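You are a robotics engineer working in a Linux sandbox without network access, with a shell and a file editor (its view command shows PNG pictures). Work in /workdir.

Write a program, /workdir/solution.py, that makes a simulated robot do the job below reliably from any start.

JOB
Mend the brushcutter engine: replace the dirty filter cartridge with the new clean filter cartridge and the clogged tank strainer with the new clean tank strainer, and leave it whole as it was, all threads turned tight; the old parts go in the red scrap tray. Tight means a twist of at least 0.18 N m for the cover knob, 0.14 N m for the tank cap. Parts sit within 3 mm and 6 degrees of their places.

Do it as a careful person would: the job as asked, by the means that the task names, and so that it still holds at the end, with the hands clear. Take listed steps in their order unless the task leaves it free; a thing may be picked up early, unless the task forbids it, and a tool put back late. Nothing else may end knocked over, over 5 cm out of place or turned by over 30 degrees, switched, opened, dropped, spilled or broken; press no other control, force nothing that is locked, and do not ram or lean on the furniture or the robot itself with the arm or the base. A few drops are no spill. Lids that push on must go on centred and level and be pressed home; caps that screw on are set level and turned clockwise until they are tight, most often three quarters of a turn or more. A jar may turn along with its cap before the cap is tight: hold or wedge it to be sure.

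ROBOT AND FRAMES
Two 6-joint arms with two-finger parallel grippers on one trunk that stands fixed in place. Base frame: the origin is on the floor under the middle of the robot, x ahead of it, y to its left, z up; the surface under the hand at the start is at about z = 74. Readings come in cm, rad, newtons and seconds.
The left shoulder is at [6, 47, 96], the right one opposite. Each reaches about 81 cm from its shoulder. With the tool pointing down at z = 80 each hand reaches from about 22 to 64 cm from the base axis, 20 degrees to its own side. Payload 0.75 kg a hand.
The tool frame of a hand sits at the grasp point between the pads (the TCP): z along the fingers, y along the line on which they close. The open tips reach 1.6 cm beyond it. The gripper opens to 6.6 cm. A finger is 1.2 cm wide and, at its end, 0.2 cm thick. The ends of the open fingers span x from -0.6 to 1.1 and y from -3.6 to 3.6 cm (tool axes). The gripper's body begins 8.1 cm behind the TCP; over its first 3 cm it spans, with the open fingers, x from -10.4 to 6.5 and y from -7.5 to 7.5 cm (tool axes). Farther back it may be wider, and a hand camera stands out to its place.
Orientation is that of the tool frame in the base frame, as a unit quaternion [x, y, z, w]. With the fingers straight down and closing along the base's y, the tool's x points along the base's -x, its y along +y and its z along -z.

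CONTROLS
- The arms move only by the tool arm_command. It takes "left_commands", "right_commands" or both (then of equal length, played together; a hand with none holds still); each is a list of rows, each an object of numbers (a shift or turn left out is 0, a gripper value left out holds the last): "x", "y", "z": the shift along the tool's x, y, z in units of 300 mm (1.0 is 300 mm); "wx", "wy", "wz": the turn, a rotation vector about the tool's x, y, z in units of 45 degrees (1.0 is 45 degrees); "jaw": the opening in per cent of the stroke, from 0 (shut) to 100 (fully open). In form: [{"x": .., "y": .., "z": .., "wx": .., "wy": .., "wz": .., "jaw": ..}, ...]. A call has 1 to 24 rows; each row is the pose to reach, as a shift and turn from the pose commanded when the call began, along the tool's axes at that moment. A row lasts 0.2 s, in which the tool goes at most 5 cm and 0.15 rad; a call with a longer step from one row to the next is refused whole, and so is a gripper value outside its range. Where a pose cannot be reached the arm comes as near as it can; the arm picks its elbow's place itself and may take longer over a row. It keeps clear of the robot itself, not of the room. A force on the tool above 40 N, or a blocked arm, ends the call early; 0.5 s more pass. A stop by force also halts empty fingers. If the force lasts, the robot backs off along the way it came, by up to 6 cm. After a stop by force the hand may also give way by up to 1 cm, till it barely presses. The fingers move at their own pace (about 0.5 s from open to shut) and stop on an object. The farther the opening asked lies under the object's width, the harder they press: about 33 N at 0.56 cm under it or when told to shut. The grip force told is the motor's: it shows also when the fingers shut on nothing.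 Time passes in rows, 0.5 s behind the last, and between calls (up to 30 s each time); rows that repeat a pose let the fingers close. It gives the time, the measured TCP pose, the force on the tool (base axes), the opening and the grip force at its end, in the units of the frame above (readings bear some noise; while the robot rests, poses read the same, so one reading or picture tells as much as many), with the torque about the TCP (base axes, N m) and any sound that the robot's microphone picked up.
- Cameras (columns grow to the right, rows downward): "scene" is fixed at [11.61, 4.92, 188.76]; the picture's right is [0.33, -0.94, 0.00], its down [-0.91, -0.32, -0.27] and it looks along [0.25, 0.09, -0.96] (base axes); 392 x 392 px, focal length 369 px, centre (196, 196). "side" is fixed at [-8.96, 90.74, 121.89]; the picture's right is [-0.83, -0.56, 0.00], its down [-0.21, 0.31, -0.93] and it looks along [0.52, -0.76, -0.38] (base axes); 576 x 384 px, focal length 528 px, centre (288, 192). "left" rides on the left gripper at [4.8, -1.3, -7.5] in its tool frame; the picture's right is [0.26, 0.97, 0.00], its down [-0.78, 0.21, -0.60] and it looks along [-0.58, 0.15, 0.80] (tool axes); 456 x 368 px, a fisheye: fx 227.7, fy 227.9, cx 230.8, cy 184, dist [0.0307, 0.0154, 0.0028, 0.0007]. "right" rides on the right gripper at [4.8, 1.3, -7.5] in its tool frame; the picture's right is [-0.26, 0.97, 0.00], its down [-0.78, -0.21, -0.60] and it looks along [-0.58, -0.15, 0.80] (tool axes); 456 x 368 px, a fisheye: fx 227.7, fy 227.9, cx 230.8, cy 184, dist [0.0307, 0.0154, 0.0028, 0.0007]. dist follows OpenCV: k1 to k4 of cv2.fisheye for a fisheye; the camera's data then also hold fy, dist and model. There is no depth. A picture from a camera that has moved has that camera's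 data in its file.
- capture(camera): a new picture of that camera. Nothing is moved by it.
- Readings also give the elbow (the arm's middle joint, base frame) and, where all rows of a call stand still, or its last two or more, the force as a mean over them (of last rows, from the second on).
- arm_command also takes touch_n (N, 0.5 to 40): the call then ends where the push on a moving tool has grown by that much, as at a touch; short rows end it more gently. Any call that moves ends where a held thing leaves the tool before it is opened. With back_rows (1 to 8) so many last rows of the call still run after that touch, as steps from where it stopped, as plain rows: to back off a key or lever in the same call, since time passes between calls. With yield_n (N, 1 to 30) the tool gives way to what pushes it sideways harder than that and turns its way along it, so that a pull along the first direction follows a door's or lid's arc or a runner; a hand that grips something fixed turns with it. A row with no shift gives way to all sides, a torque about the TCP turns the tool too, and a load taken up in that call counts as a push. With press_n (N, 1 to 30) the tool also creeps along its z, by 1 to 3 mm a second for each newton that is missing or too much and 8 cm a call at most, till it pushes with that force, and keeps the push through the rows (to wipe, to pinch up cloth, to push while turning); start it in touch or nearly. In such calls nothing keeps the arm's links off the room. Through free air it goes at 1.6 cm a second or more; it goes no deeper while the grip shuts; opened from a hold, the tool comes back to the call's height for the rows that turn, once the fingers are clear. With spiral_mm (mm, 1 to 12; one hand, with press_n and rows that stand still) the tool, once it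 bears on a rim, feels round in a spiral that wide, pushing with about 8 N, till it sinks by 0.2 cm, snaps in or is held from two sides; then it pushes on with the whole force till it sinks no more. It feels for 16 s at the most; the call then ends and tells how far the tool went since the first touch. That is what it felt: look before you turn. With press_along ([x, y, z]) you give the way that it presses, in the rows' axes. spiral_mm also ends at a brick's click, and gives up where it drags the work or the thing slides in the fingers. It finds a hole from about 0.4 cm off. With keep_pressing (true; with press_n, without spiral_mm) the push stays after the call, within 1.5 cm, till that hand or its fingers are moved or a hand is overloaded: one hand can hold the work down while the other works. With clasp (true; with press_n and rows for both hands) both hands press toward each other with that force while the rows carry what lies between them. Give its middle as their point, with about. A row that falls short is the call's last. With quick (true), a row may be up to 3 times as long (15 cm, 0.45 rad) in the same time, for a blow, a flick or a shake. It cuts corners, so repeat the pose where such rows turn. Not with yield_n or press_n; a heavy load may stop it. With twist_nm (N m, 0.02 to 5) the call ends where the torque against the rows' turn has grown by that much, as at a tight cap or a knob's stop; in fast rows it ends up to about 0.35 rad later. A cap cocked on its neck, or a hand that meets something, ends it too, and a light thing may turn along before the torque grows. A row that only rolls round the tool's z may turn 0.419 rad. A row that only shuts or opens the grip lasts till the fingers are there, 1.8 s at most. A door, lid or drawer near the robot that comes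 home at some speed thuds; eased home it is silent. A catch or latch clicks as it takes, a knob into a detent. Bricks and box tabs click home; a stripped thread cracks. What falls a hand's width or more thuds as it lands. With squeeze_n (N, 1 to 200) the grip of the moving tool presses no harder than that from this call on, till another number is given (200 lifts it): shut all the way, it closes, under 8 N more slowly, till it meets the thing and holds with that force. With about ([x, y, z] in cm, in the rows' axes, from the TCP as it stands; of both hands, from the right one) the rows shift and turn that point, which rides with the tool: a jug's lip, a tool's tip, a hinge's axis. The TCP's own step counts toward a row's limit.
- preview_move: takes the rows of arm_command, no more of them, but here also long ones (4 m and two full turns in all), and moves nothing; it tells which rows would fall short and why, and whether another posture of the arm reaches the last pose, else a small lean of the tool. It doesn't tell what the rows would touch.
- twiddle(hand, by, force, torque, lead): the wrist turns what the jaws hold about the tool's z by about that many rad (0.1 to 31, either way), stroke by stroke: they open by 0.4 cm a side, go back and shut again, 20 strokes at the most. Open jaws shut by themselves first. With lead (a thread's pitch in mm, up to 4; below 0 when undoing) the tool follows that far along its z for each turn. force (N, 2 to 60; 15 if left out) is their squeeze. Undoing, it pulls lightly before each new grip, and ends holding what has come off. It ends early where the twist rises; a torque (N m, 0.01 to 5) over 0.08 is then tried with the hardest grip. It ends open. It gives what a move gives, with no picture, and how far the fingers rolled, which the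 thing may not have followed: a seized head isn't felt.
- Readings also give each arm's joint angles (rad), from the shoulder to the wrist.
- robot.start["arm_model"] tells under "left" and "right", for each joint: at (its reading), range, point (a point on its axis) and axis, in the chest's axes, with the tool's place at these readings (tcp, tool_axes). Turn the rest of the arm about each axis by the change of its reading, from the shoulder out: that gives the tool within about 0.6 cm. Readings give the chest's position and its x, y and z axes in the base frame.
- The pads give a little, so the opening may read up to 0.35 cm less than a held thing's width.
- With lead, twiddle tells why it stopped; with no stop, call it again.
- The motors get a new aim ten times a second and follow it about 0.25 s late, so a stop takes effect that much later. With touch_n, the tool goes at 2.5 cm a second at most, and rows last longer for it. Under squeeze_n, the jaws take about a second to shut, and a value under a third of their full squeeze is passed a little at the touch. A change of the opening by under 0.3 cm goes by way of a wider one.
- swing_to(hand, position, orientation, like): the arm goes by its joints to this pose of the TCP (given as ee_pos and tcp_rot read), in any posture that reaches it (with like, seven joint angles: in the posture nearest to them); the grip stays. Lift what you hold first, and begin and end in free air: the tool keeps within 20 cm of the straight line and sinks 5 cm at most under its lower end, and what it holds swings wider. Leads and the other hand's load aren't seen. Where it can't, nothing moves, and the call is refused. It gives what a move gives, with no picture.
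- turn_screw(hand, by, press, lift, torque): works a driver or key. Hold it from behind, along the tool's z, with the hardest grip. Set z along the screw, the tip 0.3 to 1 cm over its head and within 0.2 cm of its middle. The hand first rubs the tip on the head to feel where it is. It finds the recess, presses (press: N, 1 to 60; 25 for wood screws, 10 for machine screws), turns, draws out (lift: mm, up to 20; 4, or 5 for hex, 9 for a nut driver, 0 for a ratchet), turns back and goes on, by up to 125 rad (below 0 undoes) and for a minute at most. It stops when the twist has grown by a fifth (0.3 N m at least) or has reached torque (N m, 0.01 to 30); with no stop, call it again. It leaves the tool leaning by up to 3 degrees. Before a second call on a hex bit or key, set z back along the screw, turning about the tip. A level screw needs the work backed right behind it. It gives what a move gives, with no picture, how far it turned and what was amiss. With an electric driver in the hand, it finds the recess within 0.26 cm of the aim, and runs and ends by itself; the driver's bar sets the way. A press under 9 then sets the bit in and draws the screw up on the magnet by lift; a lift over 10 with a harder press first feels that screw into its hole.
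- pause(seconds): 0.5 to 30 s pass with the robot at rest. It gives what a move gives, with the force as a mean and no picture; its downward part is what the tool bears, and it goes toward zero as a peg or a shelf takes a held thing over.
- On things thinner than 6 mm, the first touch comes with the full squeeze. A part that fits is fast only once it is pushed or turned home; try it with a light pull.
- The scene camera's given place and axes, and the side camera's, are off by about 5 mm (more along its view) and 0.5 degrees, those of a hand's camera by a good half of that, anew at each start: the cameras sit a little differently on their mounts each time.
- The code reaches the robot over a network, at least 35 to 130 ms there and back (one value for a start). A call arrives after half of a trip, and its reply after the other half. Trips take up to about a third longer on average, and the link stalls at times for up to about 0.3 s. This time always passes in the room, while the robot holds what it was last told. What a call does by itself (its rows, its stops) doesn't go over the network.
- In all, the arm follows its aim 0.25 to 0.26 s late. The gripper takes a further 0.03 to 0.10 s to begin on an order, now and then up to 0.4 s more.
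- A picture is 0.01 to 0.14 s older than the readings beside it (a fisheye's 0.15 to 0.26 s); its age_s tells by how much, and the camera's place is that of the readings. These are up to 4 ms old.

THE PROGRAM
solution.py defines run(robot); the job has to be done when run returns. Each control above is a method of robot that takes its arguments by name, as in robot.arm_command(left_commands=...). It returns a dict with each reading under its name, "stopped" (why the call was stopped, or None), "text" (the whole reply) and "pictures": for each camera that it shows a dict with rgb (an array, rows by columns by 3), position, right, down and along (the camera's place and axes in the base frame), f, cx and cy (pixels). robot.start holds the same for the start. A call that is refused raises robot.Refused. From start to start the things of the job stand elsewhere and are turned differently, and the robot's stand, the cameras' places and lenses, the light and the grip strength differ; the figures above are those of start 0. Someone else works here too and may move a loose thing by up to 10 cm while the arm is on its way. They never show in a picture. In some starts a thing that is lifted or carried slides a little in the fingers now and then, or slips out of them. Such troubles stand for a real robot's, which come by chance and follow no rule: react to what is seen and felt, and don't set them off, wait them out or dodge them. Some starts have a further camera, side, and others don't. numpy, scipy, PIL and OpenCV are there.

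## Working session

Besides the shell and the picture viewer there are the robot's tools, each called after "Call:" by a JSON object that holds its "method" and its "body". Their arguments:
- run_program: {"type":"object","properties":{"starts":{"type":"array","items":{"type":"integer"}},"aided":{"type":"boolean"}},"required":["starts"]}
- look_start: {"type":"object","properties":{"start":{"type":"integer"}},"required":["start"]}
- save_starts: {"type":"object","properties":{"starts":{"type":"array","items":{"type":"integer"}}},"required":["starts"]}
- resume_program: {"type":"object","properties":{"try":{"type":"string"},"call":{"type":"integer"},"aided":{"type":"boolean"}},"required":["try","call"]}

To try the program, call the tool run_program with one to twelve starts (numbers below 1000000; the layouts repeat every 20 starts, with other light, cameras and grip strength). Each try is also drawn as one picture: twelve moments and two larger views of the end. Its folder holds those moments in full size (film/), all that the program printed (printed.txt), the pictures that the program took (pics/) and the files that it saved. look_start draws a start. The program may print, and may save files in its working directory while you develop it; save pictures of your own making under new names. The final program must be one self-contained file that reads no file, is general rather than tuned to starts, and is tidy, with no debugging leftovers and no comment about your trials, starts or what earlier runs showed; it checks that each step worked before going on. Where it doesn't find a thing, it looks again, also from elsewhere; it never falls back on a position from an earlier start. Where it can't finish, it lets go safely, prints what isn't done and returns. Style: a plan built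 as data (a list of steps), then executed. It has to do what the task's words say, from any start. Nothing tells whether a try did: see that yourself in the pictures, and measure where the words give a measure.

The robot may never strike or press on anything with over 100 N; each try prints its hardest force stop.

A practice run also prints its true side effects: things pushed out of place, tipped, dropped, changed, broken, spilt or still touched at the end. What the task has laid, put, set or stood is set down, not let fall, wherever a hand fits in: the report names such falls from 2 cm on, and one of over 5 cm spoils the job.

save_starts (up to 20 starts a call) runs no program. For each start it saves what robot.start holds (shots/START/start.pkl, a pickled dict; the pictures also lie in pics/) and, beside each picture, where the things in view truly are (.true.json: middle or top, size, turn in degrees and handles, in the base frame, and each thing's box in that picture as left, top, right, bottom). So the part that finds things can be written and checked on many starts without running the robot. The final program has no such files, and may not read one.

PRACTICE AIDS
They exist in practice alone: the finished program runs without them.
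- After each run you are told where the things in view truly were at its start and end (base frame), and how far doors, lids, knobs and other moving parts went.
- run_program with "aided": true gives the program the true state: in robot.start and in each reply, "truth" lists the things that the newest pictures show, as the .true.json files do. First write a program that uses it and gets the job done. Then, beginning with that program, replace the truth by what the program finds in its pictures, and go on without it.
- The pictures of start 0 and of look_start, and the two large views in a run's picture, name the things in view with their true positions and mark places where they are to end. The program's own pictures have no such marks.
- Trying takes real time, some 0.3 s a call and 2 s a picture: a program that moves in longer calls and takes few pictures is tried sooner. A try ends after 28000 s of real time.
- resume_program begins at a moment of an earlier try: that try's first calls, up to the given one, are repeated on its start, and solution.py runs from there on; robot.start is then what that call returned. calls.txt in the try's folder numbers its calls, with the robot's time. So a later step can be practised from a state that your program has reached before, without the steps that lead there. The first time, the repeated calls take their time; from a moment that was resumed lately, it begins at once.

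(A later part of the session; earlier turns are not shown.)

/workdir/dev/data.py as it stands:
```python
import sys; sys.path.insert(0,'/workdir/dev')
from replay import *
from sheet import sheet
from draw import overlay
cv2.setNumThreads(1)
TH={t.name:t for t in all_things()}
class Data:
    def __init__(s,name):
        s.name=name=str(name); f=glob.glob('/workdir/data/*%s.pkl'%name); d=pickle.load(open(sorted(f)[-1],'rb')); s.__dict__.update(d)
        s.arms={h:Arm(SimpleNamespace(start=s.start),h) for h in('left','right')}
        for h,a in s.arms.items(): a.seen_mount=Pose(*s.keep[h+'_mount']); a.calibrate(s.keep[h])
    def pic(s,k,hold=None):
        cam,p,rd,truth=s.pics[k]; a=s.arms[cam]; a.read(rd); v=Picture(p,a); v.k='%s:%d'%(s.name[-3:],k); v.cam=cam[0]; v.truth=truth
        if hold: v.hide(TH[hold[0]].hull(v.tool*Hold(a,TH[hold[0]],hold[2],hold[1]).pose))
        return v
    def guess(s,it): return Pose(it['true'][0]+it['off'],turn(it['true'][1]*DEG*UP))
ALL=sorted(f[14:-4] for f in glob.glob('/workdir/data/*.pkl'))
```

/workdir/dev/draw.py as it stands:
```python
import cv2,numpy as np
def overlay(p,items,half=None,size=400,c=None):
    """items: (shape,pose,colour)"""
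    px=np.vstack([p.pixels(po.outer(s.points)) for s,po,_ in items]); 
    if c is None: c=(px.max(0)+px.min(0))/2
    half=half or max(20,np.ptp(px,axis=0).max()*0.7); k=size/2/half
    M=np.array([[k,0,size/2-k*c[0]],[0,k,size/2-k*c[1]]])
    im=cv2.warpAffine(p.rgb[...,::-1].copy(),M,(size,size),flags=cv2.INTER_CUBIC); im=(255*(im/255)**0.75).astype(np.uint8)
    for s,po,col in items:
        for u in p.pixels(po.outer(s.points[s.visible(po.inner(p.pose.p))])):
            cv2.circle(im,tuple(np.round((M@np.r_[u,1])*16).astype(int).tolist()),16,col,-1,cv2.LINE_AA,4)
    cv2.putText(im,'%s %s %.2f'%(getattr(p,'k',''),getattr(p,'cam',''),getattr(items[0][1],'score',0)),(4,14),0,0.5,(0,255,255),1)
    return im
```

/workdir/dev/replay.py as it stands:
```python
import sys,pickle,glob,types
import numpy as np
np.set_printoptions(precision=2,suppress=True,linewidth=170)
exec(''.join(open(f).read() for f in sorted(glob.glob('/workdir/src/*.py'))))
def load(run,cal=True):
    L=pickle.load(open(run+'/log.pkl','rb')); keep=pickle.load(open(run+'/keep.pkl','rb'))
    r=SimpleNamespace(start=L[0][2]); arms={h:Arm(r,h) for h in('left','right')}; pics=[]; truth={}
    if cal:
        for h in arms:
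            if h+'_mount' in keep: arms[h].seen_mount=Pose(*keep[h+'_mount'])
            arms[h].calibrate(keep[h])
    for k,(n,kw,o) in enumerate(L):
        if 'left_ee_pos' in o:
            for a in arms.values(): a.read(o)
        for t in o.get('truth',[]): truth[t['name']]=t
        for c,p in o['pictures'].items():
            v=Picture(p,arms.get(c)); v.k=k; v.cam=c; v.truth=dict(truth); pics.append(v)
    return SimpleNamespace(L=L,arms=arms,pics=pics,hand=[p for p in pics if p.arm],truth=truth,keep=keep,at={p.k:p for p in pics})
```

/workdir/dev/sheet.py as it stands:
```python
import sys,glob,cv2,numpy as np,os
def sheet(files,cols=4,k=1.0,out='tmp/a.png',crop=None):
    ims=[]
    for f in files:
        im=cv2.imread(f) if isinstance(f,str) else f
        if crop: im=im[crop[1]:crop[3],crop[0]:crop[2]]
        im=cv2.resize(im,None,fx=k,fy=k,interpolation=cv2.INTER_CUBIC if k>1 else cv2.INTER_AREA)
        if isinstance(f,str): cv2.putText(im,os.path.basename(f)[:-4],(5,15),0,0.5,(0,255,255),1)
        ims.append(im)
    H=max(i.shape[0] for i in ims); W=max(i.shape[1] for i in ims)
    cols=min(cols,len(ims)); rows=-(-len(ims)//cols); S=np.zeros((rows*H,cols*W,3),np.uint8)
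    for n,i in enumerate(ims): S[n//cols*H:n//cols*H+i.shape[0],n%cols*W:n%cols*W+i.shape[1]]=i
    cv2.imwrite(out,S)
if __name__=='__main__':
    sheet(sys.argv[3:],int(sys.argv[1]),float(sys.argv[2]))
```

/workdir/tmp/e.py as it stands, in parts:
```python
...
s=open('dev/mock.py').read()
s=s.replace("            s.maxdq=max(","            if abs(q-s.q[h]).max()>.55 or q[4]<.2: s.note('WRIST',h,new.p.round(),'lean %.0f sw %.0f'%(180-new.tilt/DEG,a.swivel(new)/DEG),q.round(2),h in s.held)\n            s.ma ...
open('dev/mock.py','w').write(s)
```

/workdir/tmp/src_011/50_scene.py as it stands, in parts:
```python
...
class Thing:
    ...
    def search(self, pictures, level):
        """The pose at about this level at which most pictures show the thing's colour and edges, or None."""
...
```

Call:
{"method": "run_program", "body": {"starts": [120,121,123,124,126,127,128,131,132,134,135,136], "aided": true}}

```text
start 120: the program ran to its end; ended at 1196 s after 794 calls; force stops 0; side effects: none; picture: runs/011_start120/film.png
truly, at the start (base frame, cm): brushcutter engine middle [37.3, 7.6, 83.1], turned -86.0 degrees; clean filter cartridge middle [50.4, 30.7, 75.7], turned -38.0 degrees; clean tank strainer middle [25.0, 42.4, 76.1], turned 33.0 degrees; filter cover middle [38.1, -2.4, 86.5], turned -86.0 degrees; cover knob middle [38.1, -2.4, 90.5], turned -86.0 degrees; tank cap middle [35.0, 18.0, 84.1], turned -86.0 degrees; engine scrap top [44.4, -21.7, 74.4], turned -117.0 degrees; service parts tray middle [37.5, 34.0, 74.6], turned -90.0 degrees; red scrap tray middle [44.4, -21.7, 75.5], turned -117.0 degrees; engine service leaflet middle [70.0, 34.3, 87.3], turned -84.0 degrees
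truly, at the end (base frame, cm): brushcutter engine middle [37.2, 7.3, 83.1], turned -87.0 degrees; clean filter cartridge middle [37.9, -2.7, 85.8], turned -85.0 degrees; clean tank strainer middle [35.1, 17.6, 82.9], turned 32.0 degrees; filter cover middle [37.8, -2.6, 86.5], turned -73.0 degrees; cover knob middle [37.8, -2.7, 90.5], turned -36.0 degrees; tank cap middle [35.0, 17.7, 84.1], turned -110.0 degrees; dirty filter cartridge middle [45.6, -25.4, 76.1], turned -143.0 degrees; clogged tank strainer middle [43.2, -17.8, 76.5], turned -90.0 degrees; engine scrap top [44.4, -21.7, 74.4], turned -117.0 degrees; service parts tray middle [37.5, 34.0, 74.6], turned -90.0 degrees; red scrap tray middle [44.4, -21.7, 75.5], turned -117.0 degrees
Done: both parts are renewed and the engine is closed.

start 121: the program ran to its end; ended at 1384 s after 903 calls; force stops 0; side effects: none; picture: runs/011_start121/film.png
truly, at the start (base frame, cm): brushcutter engine middle [43.4, 7.5, 83.1], turned -104.0 degrees; clean filter cartridge middle [30.7, 30.4, 75.7], turned 107.0 degrees; clean tank strainer middle [47.4, 35.8, 76.5], turned 97.0 degrees; filter cover middle [40.9, -2.2, 86.5], turned -104.0 degrees; cover knob middle [40.9, -2.2, 90.5], turned -104.0 degrees; tank cap middle [44.5, 18.0, 84.1], turned -104.0 degrees; engine scrap top [49.2, -24.8, 74.4], turned -84.0 degrees; service parts tray middle [42.5, 34.0, 74.6], turned -90.0 degrees; red scrap tray middle [49.2, -24.8, 75.5], turned -84.0 degrees
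truly, at the end (base frame, cm): brushcutter engine middle [43.3, 7.4, 83.1], turned -104.0 degrees; clean filter cartridge middle [40.9, -2.4, 85.8], turned 22.0 degrees; clean tank strainer middle [44.5, 17.9, 82.9], turned 55.0 degrees; filter cover middle [40.9, -2.3, 86.5], turned -106.0 degrees; cover knob middle [40.9, -2.3, 90.5], turned -43.0 degrees; tank cap middle [44.4, 17.9, 84.1], turned -131.0 degrees; dirty filter cartridge middle [46.1, -22.4, 76.1], turned -155.0 degrees; clogged tank strainer middle [54.2, -27.1, 76.5], turned -42.0 degrees; engine scrap top [49.2, -24.8, 74.4], turned -84.0 degrees; service parts tray middle [42.5, 34.0, 74.6], turned -90.0 degrees; red scrap tray middle [49.2, -24.8, 75.5], turned -84.0 degrees
fit filter cover: the filter cover doesn't go down
Done: both parts are renewed and the engine is closed.

start 123: the program ran to its end; ended at 1421 s after 911 calls; force stops 0; side effects: none; picture: runs/011_start123/film.png
truly, at the start (base frame, cm): brushcutter engine middle [38.9, 8.6, 83.1], turned -92.0 degrees; clean filter cartridge middle [29.4, 29.9, 75.7], turned 89.0 degrees; clean tank strainer middle [58.1, 42.2, 76.1], turned 165.0 degrees; filter cover middle [38.6, -1.3, 86.5], turned -92.0 degrees; cover knob middle [38.6, -1.3, 90.5], turned -92.0 degrees; tank cap middle [37.8, 19.2, 84.1], turned -92.0 degrees; engine scrap top [50.7, -22.4, 74.4], turned -122.0 degrees; service parts tray middle [42.5, 34.0, 74.6], turned -90.0 degrees; red scrap tray middle [50.7, -22.4, 75.5], turned -122.0 degrees; engine service leaflet middle [73.6, 34.2, 87.3], turned -94.0 degrees
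truly, at the end (base frame, cm): brushcutter engine middle [39.0, 8.4, 83.1], turned -92.0 degrees; clean filter cartridge middle [38.8, -1.7, 85.8], turned 90.0 degrees; clean tank strainer middle [37.8, 18.9, 82.9], turned 119.0 degrees; filter cover middle [38.7, -1.6, 86.5], turned -98.0 degrees; cover knob middle [38.7, -1.6, 90.5], turned -158.0 degrees; tank cap middle [37.8, 18.9, 84.1], turned 178.0 degrees; dirty filter cartridge middle [51.8, -26.3, 76.1], turned -153.0 degrees; clogged tank strainer middle [49.8, -18.4, 76.5], turned -164.0 degrees; engine scrap top [50.7, -22.4, 74.4], turned -122.0 degrees; service parts tray middle [42.5, 34.0, 74.6], turned -90.0 degrees
fit filter cover: the filter cover isn't where it was expected
Done: both parts are renewed and the engine is closed.

start 124: the program ran to its end; ended at 1577 s after 1052 calls; force stops 0; side effects: none; picture: runs/011_start124/film.png
truly, at the start (base frame, cm): brushcutter engine middle [47.0, 11.1, 83.1], turned -101.0 degrees; clean filter cartridge middle [29.9, 33.3, 75.7], turned 11.0 degrees; clean tank strainer middle [30.9, 42.5, 76.1], turned -117.0 degrees; filter cover middle [45.1, 1.2, 86.5], turned -101.0 degrees; cover knob middle [45.1, 1.2, 90.5], turned -101.0 degrees; tank cap middle [47.5, 21.7, 84.1], turned -101.0 degrees; engine scrap top [47.6, -20.6, 74.4], turned -84.0 degrees; red scrap tray middle [47.6, -20.6, 75.5], turned -84.0 degrees; service parts tray middle [45.0, 40.7, 74.6], turned -83.0 degrees
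truly, at the end (base frame, cm): brushcutter engine middle [46.7, 11.0, 83.1], turned -102.0 degrees; clean filter cartridge middle [44.7, 1.1, 85.8], turned -1.0 degrees; clean tank strainer middle [47.4, 21.5, 82.9], turned -168.0 degrees; filter cover middle [44.6, 1.3, 86.5], turned -109.0 degrees; cover knob middle [44.6, 1.2, 90.5], turned -108.0 degrees; tank cap middle [47.3, 21.6, 84.1], turned -132.0 degrees; dirty filter cartridge middle [50.7, -17.4, 76.1], turned -87.0 degrees; clogged tank strainer middle [45.3, -23.7, 76.5], turned -147.0 degrees; engine scrap top [47.7, -20.6, 74.4], turned -84.0 degrees; service parts tray middle [45.0, 40.7, 74.6], turned -83.0 degrees
fit filter cover: stopped in row 3 (right hand): the held thing left the tool; the commanded pose is now the measured one
fit filter cover: stopped in row 9 (right hand): the held thing left the tool; the commanded pose is now the measured one
Done: both parts are renewed and the engine is closed.

start 126: the program ran to its end; ended at 1265 s after 833 calls; force stops 0; side effects: none; picture: runs/011_start126/film.png
truly, at the start (base frame, cm): brushcutter engine middle [45.4, 7.6, 83.1], turned -101.0 degrees; clean filter cartridge middle [47.3, 35.4, 76.1], turned -92.0 degrees; clean tank strainer middle [30.0, 28.8, 76.1], turned -66.0 degrees; filter cover middle [43.6, -2.3, 86.5], turned -101.0 degrees; cover knob middle [43.6, -2.3, 90.5], turned -101.0 degrees; tank cap middle [45.9, 18.2, 84.1], turned -101.0 degrees; engine scrap top [38.7, -22.9, 74.4], turned -83.0 degrees; red scrap tray middle [38.7, -22.9, 75.5], turned -83.0 degrees; service parts tray middle [44.0, 35.5, 74.6], turned -92.0 degrees
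truly, at the end (base frame, cm): brushcutter engine middle [45.4, 7.4, 83.1], turned -100.0 degrees; clean filter cartridge middle [43.6, -2.5, 85.8], turned -50.0 degrees; clean tank strainer middle [45.8, 17.9, 82.9], turned -85.0 degrees; filter cover middle [43.6, -2.5, 86.5], turned -104.0 degrees; cover knob middle [43.6, -2.5, 90.5], turned -123.0 degrees; tank cap middle [45.8, 18.0, 84.1], turned -122.0 degrees; dirty filter cartridge middle [35.8, -20.2, 76.1], turned -139.0 degrees; clogged tank strainer middle [41.8, -25.3, 76.5], turned 30.0 degrees; engine scrap top [38.7, -22.9, 74.4], turned -83.0 degrees; service parts tray middle [44.0, 35.5, 74.6], turned -92.0 degrees; red scrap tray middle [38.7, -22.9, 75.5], turned -83.0 degrees
Done: both parts are renewed and the engine is closed.

start 127: the program ran to its end; ended at 1413 s after 868 calls; force stops 0; side effects: none; picture: runs/011_start127/film.png
truly, at the start (base frame, cm): brushcutter engine middle [34.3, 12.4, 83.1], turned -94.0 degrees; clean filter cartridge middle [48.5, 22.5, 75.7], turned -90.0 degrees; clean tank strainer middle [50.3, 33.5, 76.1], turned -117.0 degrees; filter cover middle [33.6, 2.4, 86.5], turned -94.0 degrees; cover knob middle [33.6, 2.4, 90.5], turned -94.0 degrees; tank cap middle [33.6, 23.0, 84.1], turned -94.0 degrees; engine scrap top [41.6, -17.5, 74.4], turned -90.0 degrees; red scrap tray middle [41.6, -17.5, 75.5], turned -90.0 degrees; service parts tray middle [33.5, 40.4, 74.6], turned -105.0 degrees; fuel primer middle [63.5, -22.8, 75.5], turned -8.0 degrees
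truly, at the end (base frame, cm): brushcutter engine middle [33.6, 12.6, 83.1], turned -97.0 degrees; clean filter cartridge middle [32.3, 2.6, 85.8], turned -139.0 degrees; clean tank strainer middle [33.4, 23.1, 82.9], turned -151.0 degrees; filter cover middle [32.4, 2.6, 86.5], turned -95.0 degrees; cover knob middle [32.3, 2.6, 90.5], turned -109.0 degrees; tank cap middle [33.4, 23.2, 84.1], turned -119.0 degrees; dirty filter cartridge middle [39.0, -14.5, 76.1], turned -149.0 degrees; clogged tank strainer middle [44.8, -20.1, 76.5], turned -92.0 degrees; engine scrap top [41.6, -17.5, 74.4], turned -90.0 degrees; service parts tray middle [33.5, 40.4, 74.6], turned -105.0 degrees
take off cover knob: stopped in row 11 (left hand): the held thing left the tool; the commanded pose is now the measured one
fit cover knob: the cover knob isn't where it was expected
Done: both parts are renewed and the engine is closed.

start 128: the program ran to its end; ended at 1403 s after 915 calls; force stops 0; side effects: none; picture: runs/011_start128/film.png
truly, at the start (base frame, cm): brushcutter engine middle [46.7, 11.8, 83.1], turned -60.0 degrees; clean filter cartridge middle [42.8, 34.9, 76.1], turned 143.0 degrees; clean tank strainer middle [58.6, 43.4, 76.1], turned -42.0 degrees; filter cover middle [51.6, 3.1, 86.5], turned -60.0 degrees; cover knob middle [51.6, 3.1, 90.5], turned -60.0 degrees; tank cap middle [40.2, 20.2, 84.1], turned -60.0 degrees; engine scrap top [56.6, -19.1, 74.4], turned -84.0 degrees; service parts tray middle [45.3, 39.0, 74.6], turned -91.0 degrees
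truly, at the end (base frame, cm): brushcutter engine middle [46.9, 11.8, 83.1], turned -59.0 degrees; clean filter cartridge middle [52.1, 3.3, 85.8], turned -155.0 degrees; clean tank strainer middle [40.3, 20.0, 82.9], turned -76.0 degrees; filter cover middle [52.0, 3.3, 86.5], turned -59.0 degrees; cover knob middle [52.0, 3.2, 90.5], turned -72.0 degrees; tank cap middle [40.2, 20.1, 84.1], turned -82.0 degrees; dirty filter cartridge middle [59.6, -16.0, 76.1], turned -108.0 degrees; clogged tank strainer middle [54.4, -22.1, 76.5], turned -80.0 degrees; engine scrap top [56.6, -19.1, 74.4], turned -84.0 degrees; service parts tray middle [45.3, 39.0, 74.6], turned -91.0 degrees
Done: both parts are renewed and the engine is closed.

start 131: the program ran to its end; ended at 1220 s after 819 calls; force stops 0; side effects: none; picture: runs/011_start131/film.png
truly, at the start (base frame, cm): brushcutter engine middle [44.1, 6.1, 83.1], turned -103.0 degrees; clean filter cartridge middle [41.6, 38.7, 76.1], turned 174.0 degrees; clean tank strainer middle [33.5, 42.9, 76.1], turned -162.0 degrees; filter cover middle [41.8, -3.6, 86.5], turned -103.0 degrees; cover knob middle [41.8, -3.6, 90.5], turned -103.0 degrees; tank cap middle [45.0, 16.7, 84.1], turned -103.0 degrees; engine scrap top [48.2, -23.9, 74.4], turned -70.0 degrees; service parts tray middle [41.2, 34.8, 74.6], turned -84.0 degrees; red scrap tray middle [48.2, -23.9, 75.5], turned -70.0 degrees
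truly, at the end (base frame, cm): brushcutter engine middle [44.2, 5.7, 83.1], turned -103.0 degrees; clean filter cartridge middle [42.1, -4.0, 85.8], turned -168.0 degrees; clean tank strainer middle [45.0, 16.2, 82.9], turned 148.0 degrees; filter cover middle [42.0, -4.0, 86.5], turned -105.0 degrees; cover knob middle [42.0, -4.0, 90.5], turned -62.0 degrees; tank cap middle [45.0, 16.3, 84.1], turned -116.0 degrees; dirty filter cartridge middle [53.5, -25.0, 76.1], turned -149.0 degrees; clogged tank strainer middle [44.7, -22.2, 76.5], turned 151.0 degrees; engine scrap top [48.2, -23.9, 74.4], turned -70.0 degrees; service parts tray middle [41.2, 34.8, 74.6], turned -84.0 degrees; red scrap tray middle [48.2, -23.9, 75.5], turned -70.0 degrees
Done: both parts are renewed and the engine is closed.

start 132: the program ran to its end; ended at 1513 s after 1029 calls; force stops 0; side effects: none; picture: runs/011_start132/film.png
truly, at the start (base frame, cm): brushcutter engine middle [46.1, 11.4, 83.1], turned -98.0 degrees; clean filter cartridge middle [44.9, 44.5, 76.1], turned -64.0 degrees; clean tank strainer middle [57.8, 35.1, 76.1], turned -177.0 degrees; filter cover middle [44.8, 1.5, 86.5], turned -98.0 degrees; cover knob middle [44.8, 1.5, 90.5], turned -98.0 degrees; tank cap middle [46.0, 22.0, 84.1], turned -98.0 degrees; engine scrap top [48.3, -19.3, 74.4], turned -73.0 degrees; red scrap tray middle [48.3, -19.3, 75.5], turned -73.0 degrees; service parts tray middle [43.8, 41.7, 74.6], turned -112.0 degrees
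truly, at the end (base frame, cm): brushcutter engine middle [44.4, 11.4, 83.1], turned -104.0 degrees; clean filter cartridge middle [41.9, 1.6, 85.8], turned -147.0 degrees; clean tank strainer middle [45.6, 22.0, 82.9], turned 124.0 degrees; filter cover middle [42.0, 1.8, 86.5], turned 67.0 degrees; cover knob middle [42.0, 1.7, 90.5], turned -131.0 degrees; tank cap middle [45.5, 21.9, 84.1], turned -126.0 degrees; dirty filter cartridge middle [44.8, -17.3, 76.1], turned -145.0 degrees; clogged tank strainer middle [52.0, -21.4, 76.5], turned 140.0 degrees; engine scrap top [48.3, -19.3, 74.4], turned -73.0 degrees; service parts tray middle [43.8, 41.7, 74.6], turned -112.0 degrees
fit cover knob: the cover knob isn't where it was expected
Done: both parts are renewed and the engine is closed.

start 134: the program ran to its end; ended at 1321 s after 916 calls; force stops 0; side effects: none; picture: runs/011_start134/film.png
truly, at the start (base frame, cm): brushcutter engine middle [44.1, 7.2, 83.1], turned -68.0 degrees; clean filter cartridge middle [55.9, 31.8, 75.7], turned -54.0 degrees; clean tank strainer middle [35.1, 39.8, 76.5], turned -114.0 degrees; filter cover middle [47.8, -2.1, 86.5], turned -68.0 degrees; cover knob middle [47.8, -2.1, 90.5], turned -68.0 degrees; tank cap middle [38.8, 16.4, 84.1], turned -68.0 degrees; engine scrap top [44.1, -23.5, 74.4], turned -82.0 degrees; service parts tray middle [41.1, 35.2, 74.6], turned -83.0 degrees; engine service leaflet middle [73.1, 33.6, 87.3], turned -94.0 degrees
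truly, at the end (base frame, cm): brushcutter engine middle [44.0, 6.6, 83.1], turned -70.0 degrees; clean filter cartridge middle [47.5, -2.6, 85.8], turned -6.0 degrees; clean tank strainer middle [39.0, 15.9, 82.9], turned -144.0 degrees; filter cover middle [47.5, -2.7, 86.5], turned -67.0 degrees; cover knob middle [47.5, -2.7, 90.5], turned -89.0 degrees; tank cap middle [39.0, 15.9, 84.1], turned -89.0 degrees; dirty filter cartridge middle [40.8, -21.3, 76.1], turned -80.0 degrees; clogged tank strainer middle [47.3, -26.0, 76.5], turned -15.0 degrees; engine scrap top [44.1, -23.5, 74.4], turned -82.0 degrees; service parts tray middle [41.1, 35.2, 74.6], turned -83.0 degrees; red scrap tray middle [44.1, -23.5, 75.5], turned -82.0 degrees
Done: both parts are renewed and the engine is closed.

start 135: the program ran to its end; ended at 1472 s after 1031 calls; force stops 0; side effects: none; picture: runs/011_start135/film.png
truly, at the start (base frame, cm): brushcutter engine middle [47.9, 8.1, 83.1], turned -95.0 degrees; clean filter cartridge middle [30.4, 19.7, 75.7], turned 98.0 degrees; clean tank strainer middle [54.0, 28.1, 76.1], turned -12.0 degrees; filter cover middle [47.0, -1.9, 86.5], turned -95.0 degrees; cover knob middle [47.0, -1.9, 90.5], turned -95.0 degrees; tank cap middle [47.4, 18.6, 84.1], turned -95.0 degrees; engine scrap top [44.6, -21.9, 74.4], turned -60.0 degrees; red scrap tray middle [44.6, -21.9, 75.5], turned -60.0 degrees; service parts tray middle [42.5, 34.0, 74.6], turned -90.0 degrees
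truly, at the end (base frame, cm): brushcutter engine middle [48.2, 7.7, 83.1], turned -94.0 degrees; clean filter cartridge middle [47.5, -2.1, 85.8], turned 157.0 degrees; clean tank strainer middle [47.5, 18.2, 82.9], turned -45.0 degrees; filter cover middle [47.5, -2.2, 86.5], turned -102.0 degrees; cover knob middle [47.5, -2.2, 90.5], turned -87.0 degrees; tank cap middle [47.4, 18.3, 84.1], turned -110.0 degrees; dirty filter cartridge middle [46.8, -17.2, 76.1], turned -87.0 degrees; clogged tank strainer middle [43.8, -25.6, 76.5], turned -123.0 degrees; engine scrap top [44.6, -21.8, 74.4], turned -60.0 degrees; service parts tray middle [42.5, 34.0, 74.6], turned -90.0 degrees; red scrap tray middle [44.6, -21.8, 75.5], turned -60.0 degrees
fit tank cap: the tank cap isn't where it was expected
Done: both parts are renewed and the engine is closed.

start 136: the program ran to its end; ended at 1147 s after 749 calls; force stops 0; side effects: none; picture: runs/011_start136/film.png
truly, at the start (base frame, cm): brushcutter engine middle [39.6, 7.5, 83.1], turned -97.0 degrees; clean filter cartridge middle [30.1, 42.1, 75.7], turned -89.0 degrees; clean tank strainer middle [45.0, 43.7, 76.1], turned 47.0 degrees; filter cover middle [38.5, -2.5, 86.5], turned -97.0 degrees; cover knob middle [38.5, -2.5, 90.5], turned -97.0 degrees; tank cap middle [39.4, 18.1, 84.1], turned -97.0 degrees; engine scrap top [48.6, -25.2, 74.4], turned -56.0 degrees; red scrap tray middle [48.6, -25.2, 75.5], turned -56.0 degrees; service parts tray middle [42.5, 34.0, 74.6], turned -90.0 degrees
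truly, at the end (base frame, cm): brushcutter engine middle [39.3, 7.3, 83.1], turned -98.0 degrees; clean filter cartridge middle [38.0, -2.7, 85.8], turned -119.0 degrees; clean tank strainer middle [39.4, 17.9, 82.9], turned -9.0 degrees; filter cover middle [38.0, -2.6, 86.5], turned -101.0 degrees; cover knob middle [38.0, -2.6, 90.5], turned 97.0 degrees; tank cap middle [39.3, 17.9, 84.1], turned -138.0 degrees; dirty filter cartridge middle [45.5, -24.8, 76.1], turned -153.0 degrees; clogged tank strainer middle [52.7, -25.9, 76.5], turned -46.0 degrees; engine scrap top [48.6, -25.2, 74.4], turned -56.0 degrees; service parts tray middle [42.5, 34.0, 74.6], turned -90.0 degrees; red scrap tray middle [48.6, -25.2, 75.5], turned -56.0 degrees
take off filter cover: the filter cover doesn't go down
Done: both parts are renewed and the engine is closed.
```

```bash
cd /workdir; ls runs | tail -13 | tr '\n' ' '; for r in runs/011_*; do echo "== $r"; grep -B0 "wrench\|xx\|UNSEEN" $r/dev.txt | grep -v "xx follow\|Resisted" | cut -c1-150; done
```

```text
010_start119 011_start120 011_start121 011_start123 011_start124 011_start126 011_start127 011_start128 011_start131 011_start132 011_start134 011_start135 011_start136 == runs/011_start120
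--
[518 799s]   wrench True 0.46 [0.21 0.08 0.46] [-1.1 -1.7 -1.3] swivel 21
--
--
[786 1186s]   wrench True 0.6 [ 0.45 -0.35  0.59] [-2.8  1.5  2.2] swivel 35
== runs/011_start121
--
[616 960s]   wrench True 0.5 [0.02 0.25 0.5 ] [3.9 4.5 0.6] swivel 17
--
--
[895 1372s]   wrench True 0.52 [ 0.32 -0.12  0.51] [-3.7  3.   2.4] swivel 35
== runs/011_start123
[318 518s]    xx locate Failed the filter cover isn't where it was expected
--
--
[585 946s]   wrench True 0.47 [0.08 0.32 0.48] [ 3.8  4.5 -0.3] swivel 20
--
--
[861 1335s]   wrench False 0.03 [ 0.14 -0.66  0.03] [ 0.6 -0.8 -1.9] swivel -34
--
--
[903 1410s]   wrench True 0.4 [0.33 0.1  0.4 ] [ 0.5 -0.5  3.3] swivel 26
== runs/011_start124
--
--
--
[777 1184s]   wrench True 0.48 [ 0.44 -0.14  0.47] [ 4.5 -7.4 -0.7] swivel 9
--
--
[1044 1566s]   wrench True 0.75 [ 0.59 -0.04  0.74] [-5.   1.2  4. ] swivel 33
== runs/011_start126
--
[559 867s]   wrench True 0.47 [0.07 0.54 0.48] [6.6 6.1 1.6] swivel 26
--
--
[825 1254s]   wrench True 0.52 [ 0.36 -0.04  0.52] [-1.7 -0.2  2.1] swivel 35
== runs/011_start127
[65 120s]    xx stroke Failed stopped in row 11 (left hand): the held thing left the tool; the commanded pose is now the
--
[396 660s]    xx locate Failed the cover knob isn't where it was expected
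--
--
[589 1003s]   wrench True 0.47 [ 0.08 -0.18  0.46] [-0.8  2.6 -0.4] swivel 17
--
--
[860 1402s]   wrench True 0.53 [ 0.   -0.08  0.53] [-5.3  2.3  1.4] swivel 28
== runs/011_start128
--
[640 990s]   wrench True 0.52 [ 0.47 -0.01  0.51] [ 5.9 -6.7 -0.2] swivel 33
--
--
[907 1391s]   wrench True 0.41 [0.25 0.14 0.4 ] [-2.2  1.8  4.8] swivel 34
== runs/011_start131
--
[543 821s]   wrench True 0.5 [-0.03  0.19  0.51] [5.  4.5 0.3] swivel 0
--
--
[811 1210s]   wrench True 0.38 [-0.12  0.01  0.37] [-2.8  1.9 -0.1] swivel 30
== runs/011_start132
[460 668s]    xx locate Failed the cover knob isn't where it was expected
--
--
[751 1116s]   wrench True 0.46 [ 0.46 -0.2   0.46] [ 2.3 -5.8  1.6] swivel 26
--
--
[1021 1503s]   wrench True 0.56 [0.16 0.08 0.57] [ 0.3 -2.4  2.1] swivel 35
== runs/011_start134
--
[667 963s]   wrench True 0.46 [0.04 0.35 0.47] [ 6.7  5.4 -1. ] swivel 22
--
--
[908 1311s]   wrench True 0.43 [ 0.09 -0.04  0.42] [-3.1  3.3  3.1] swivel 31
== runs/011_start135
--
[683 975s]   wrench True 0.5 [0.05 0.34 0.5 ] [ 7.1  6.8 -1.7] swivel 16
--
[874 1240s]    xx locate Failed the tank cap isn't where it was expected
--
--
[1023 1461s]   wrench True 0.49 [-0.1  -0.13  0.48] [-5.7  2.7  0.5] swivel 32
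== runs/011_start136
--
[479 762s]   wrench True 0.48 [-0.01 -0.01  0.47] [-2.7 -3.7 -0.2] swivel 17
--
--
[743 1138s]   wrench True 0.47 [ 0.1  -0.22  0.45] [-5.5  3.3  0.7] swivel 35
```

```bash
cd /workdir && cat > dev/puts.py <<'E'
import sys,re,numpy as np
np.set_printoptions(precision=2,suppress=True)
vec=lambda s:np.array(s.split(),float); out=[]
for run in sys.argv[2:]:
    cur=None; part=None
    for l in open(run+'/dev.txt'):
        if m:=re.search(r' leg (\w+ \w+) (\w+) lean (\S+) .* -> (\S+)\+-\S+ (.*) \[',l): part,side,lean,sw,place=m.groups()
        if m:=re.search(r'hold .* err \[(.*?)\] tilt (\S+) (\S+)',l): herr=vec(m[1]); tilt=m[3]
        if m:=re.search(r'saw .* err \[(.*?)\]',l): berr=vec(m[1])
        if m:=re.search(r'approach \[(.*?)\] off \[(.*?)\]',l): goal,off=vec(m[1]),vec(m[2])
        if part and (m:=re.search(r'\[(\d+) .*  lower (.*)',l)):
            r=goal[:2]-(6,47 if side=='left' else -47); r/=np.hypot(*r); B=np.array([r,(-r[1],r[0])])
            if sys.argv[1] in place: out.append([part,run[-3:],m[1],side[0],lean,sw,'vis',B@(berr-herr)[:2],'t',tilt,re.sub(r' +',' ',m[2]).replace('0.','.')])
            part=None
for p in sorted({c[0] for c in out}):
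    G=[c for c in out if c[0]==p]; V=np.array([c[7] for c in G]); E=np.array([vec(re.findall(r'\[(.*?)\]',c[-1])[-1].replace('.','0.')) for c in G if 'RUB' not in c[-1] and 'True' in c[-1]]).reshape(-1,3)
    print('##',p,len(G),'vis',V.mean(0),V.std(0),'end',E.mean(0),E.std(0),abs(E).max(0))
    for c in G:
        if 'RUB' in c[-1] or 'False' in c[-1]: print(*c[1:])
E
python dev/puts.py engine runs/011_*; python dev/puts.py bench runs/011_*;  python dev/puts.py tray runs/011_*
```

```text
## clean cartridge 12 vis [0.07 0.04] [0.06 0.14] end [ 0.04  0.02 -0.05] [0.05 0.06 0.07] [0.12 0.09 0.21]
128 364 r 40 10 vis [ 0.09 -0.02] t 0 True [-.06 -.02 1.06] F1 [ .07 -.04 .73] F6 RUB[-.02 .01 .28] F-1 [.05 .01 .03] F9
131 320 l 35 40 vis [0.17 0.19] t 0 True [-.01 .17 1.07] F1 [.22 .16 .83] F7 RUB[-.07 . .18] F-1 [ .03 -.06 -.1 ] F6
## clean strainer 12 vis [-0.01  0.07] [0.09 0.05] end [ 0.11 -0.01 -0.01] [0.06 0.04 0.06] [0.26 0.07 0.18]
## cover knob 12 vis [-0.07 -0.  ] [0.06 0.05] end [ 0.04 -0.02 -0.07] [0.08 0.05 0.11] [0.19 0.13 0.29]
## filter cover 13 vis [ 0.   -0.02] [0.04 0.06] end [0.06 0.04 0.06] [0.06 0.06 0.07] [0.15 0.16 0.18]
121 392 r 15 0 vis [ 0.02 -0.11] t 1 False [.09 .03 3.71] F1 [.14 .05 3.16] F9 RUB[.2 .05 3.13] F2 [.25 .04 3.07] F12 RUB[.14 .1 2.6 ] F-2 [.06 .11 1.97] F7 RUB[-.02 .11 1.47] F-2 [-. .11 1.24] F9
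126 377 r 15 0 vis [0.06 0.01] t 0 True [.05 .03 3.88] F1 [.12 .09 3.18] F11 RUB[.12 . 3.2 ] F0 [.15 .09 3.17] F12 RUB[.02 .1 2.81] F-1 [.03 .1 .15] F7
127 382 l 15 -20 vis [ 0.01 -0.04] t 0 True [-.06 -.11 3.59] F0 [.08 .03 3.12] F9 RUB[ .01 -. 2.8 ] F-1 [.02 .07 .02] F8
128 410 r 40 0 vis [-0.06  0.  ] t 1 True [ .03 -. 3.74] F2 [ .02 -.01 1.56] F7 RUB[-.03 -.01 1.32] F-1 [-.01 -.01 -.02] F7
## tank cap 12 vis [-0.03  0.02] [0.04 0.04] end [-0.03  0.02 -0.03] [0.08 0.04 0.12] [0.22 0.1  0.32]
## clean cartridge 2 vis [-0.08 -0.05] [0.09 0.02] end [-0.02 -0.04  0.04] [0.04 0.04 0.01] [0.05 0.08 0.06]
## clogged strainer 12 vis [-0.06 -0.03] [0.12 0.09] end [ 0.11  0.01 -0.05] [0.1  0.07 0.09] [0.33 0.16 0.22]
## cover knob 12 vis [ 0.01 -0.05] [0.17 0.15] end [ 0.18 -0.02  0.  ] [0.12 0.05 0.17] [0.33 0.09 0.37]
## filter cover 13 vis [0.13 0.07] [0.18 0.14] end [0.15 0.01 0.08] [0.09 0.09 0.1 ] [0.34 0.21 0.27]
136 191 r 10 0 vis [0.39 0.34] t 1 False [.27 .04 .38] F1 [.51 .06 .29] F10
## tank cap 12 vis [ 0.02 -0.04] [0.21 0.11] end [-0.01  0.01 -0.06] [0.07 0.04 0.09] [0.12 0.08 0.26]
## clogged strainer 12 vis [ 0.22 -0.08] [0.46 0.15] end [0.07 0.01 0.2 ] [0.07 0.08 0.09] [0.16 0.16 0.34]
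## dirty cartridge 12 vis [ 0.29 -0.12] [0.51 0.2 ] end [ 0.15 -0.01  0.11] [0.15 0.09 0.09] [0.36 0.18 0.3 ]
```

```bash
cd /workdir && grep -n "leg filter cover" runs/011_start132/dev.txt runs/011_start120/dev.txt; grep -A32 "STEP fit filter cover" runs/011_start124/dev.txt | grep -v "  at .*\(cartridge\|strainer\|tank\|tray\|air box\|knob\)" | cut -c1-170; python dev/mkdata.py runs/011_*; cat > tmp/q.py <<'E'
import sys; sys.path.insert(0,'/workdir/dev')
from data import *
ims=[]
for n in(132,120):
    d=Data(n); ks=[it['k'] for it in d.items if it['name']=='filter cover' and it['kind']=='saw']
    ims+=[d.pic(k).rgb[...,::-1].copy() for k in ks[:3]]
sheet(ims,3)
E
python tmp/q.py
```

```text
runs/011_start132/dev.txt:88:[287 440s]  leg filter cover right lean 25 sw 0+-0 -> 0+-0 on the bench [ 59.  -33.   80.1]
runs/011_start132/dev.txt:126:[408 599s]  leg filter cover right lean 25 sw 0+-0 -> 0+-0 on the engine [43.33  1.62 89.6 ]
runs/011_start120/dev.txt:62:[226 368s]  leg filter cover right lean 10 sw 0+-0 -> 0+-0 on the bench [ 29.  -17.   80.1]
runs/011_start120/dev.txt:100:[336 510s]  leg filter cover right lean 10 sw 0+-0 -> 0+-0 on the engine [37.16 -2.48 89.6 ]
[339 525s] STEP fit filter cover ([47.2, 10.8, 83.1], -100.0, 0)
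[339 525s]  leg filter cover right lean 25 sw -20+-0 -> 0+-0 on the engine [45.58  1.08 89.6 ]
[346 537s]   saw filter cover [ 31.2  -21.41  79.98] err [-0.   -0.01 -0.12] score 0.88 tilt 0
[349 541s]   approach [ 31.26 -21.38  80.7 ] off [0.06 0.06 0.08] deg [ 0.  -0.1  0.2] F [-0.5  0.4  3.3]
[350 543s]   pinch 3.35 23.0 top in tool [0.33 0.1  0.56] F [0.  1.2 1.3]
[351 545s]   lift True [ 31.28 -21.51  81.6 ] F [ 1. -1. -4.]
[352 547s]    !! {'stopped': 'stopped in row 3 (right hand): the held thing left the tool; the commanded pose is now the measured one', 'stopped in row 3 (right hand)': '
[352 547s]    xx follow Failed stopped in row 3 (right hand): the held thing left the tool; the commanded pose is now the
[352 547s] RECOVER
[425 629s]   at filter cover on the bench [ 30.99 -21.4   79.97] err [ 0.09  0.1  -0.13]
[425 629s]  leg filter cover right lean 25 sw -20+-0 -> 0+-0 on the engine [45.61  1.08 89.6 ]
[430 665s]   saw filter cover [ 30.95 -21.48  79.96] err [ 0.05  0.02 -0.14] score 0.87 tilt 0
[433 670s]   approach [ 31.01 -21.45  80.68] off [ 0.01  0.04 -0.01] deg [ 0.2 -0.1  0.2] F [-0.7 -0.3  1.2]
[434 671s]   pinch 3.3 22.1 top in tool [ 0.44 -0.04  0.59] F [-0.2 -0.7 -0.1]
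[435 673s]   lift True [ 30.92 -21.49  81.64] F [ 0.4  0.8 -3.2]
[441 679s]   hold [0.34 0.02 0.52] lean 24.7 err [ 0.02 -0.01 -0.1 ] tilt 0.4 0 
[442 681s]    !! {'stopped': 'stopped in row 9 (right hand): the held thing left the tool; the commanded pose is now the measured one', 'stopped in row 9 (right hand)': '
[442 681s]    xx follow Failed stopped in row 9 (right hand): the held thing left the tool; the commanded pose is now the
[442 681s] RECOVER
[515 763s]   at filter cover on the bench [ 29.48 -15.31  79.94] err [ 0.08  0.09 -0.16]
```

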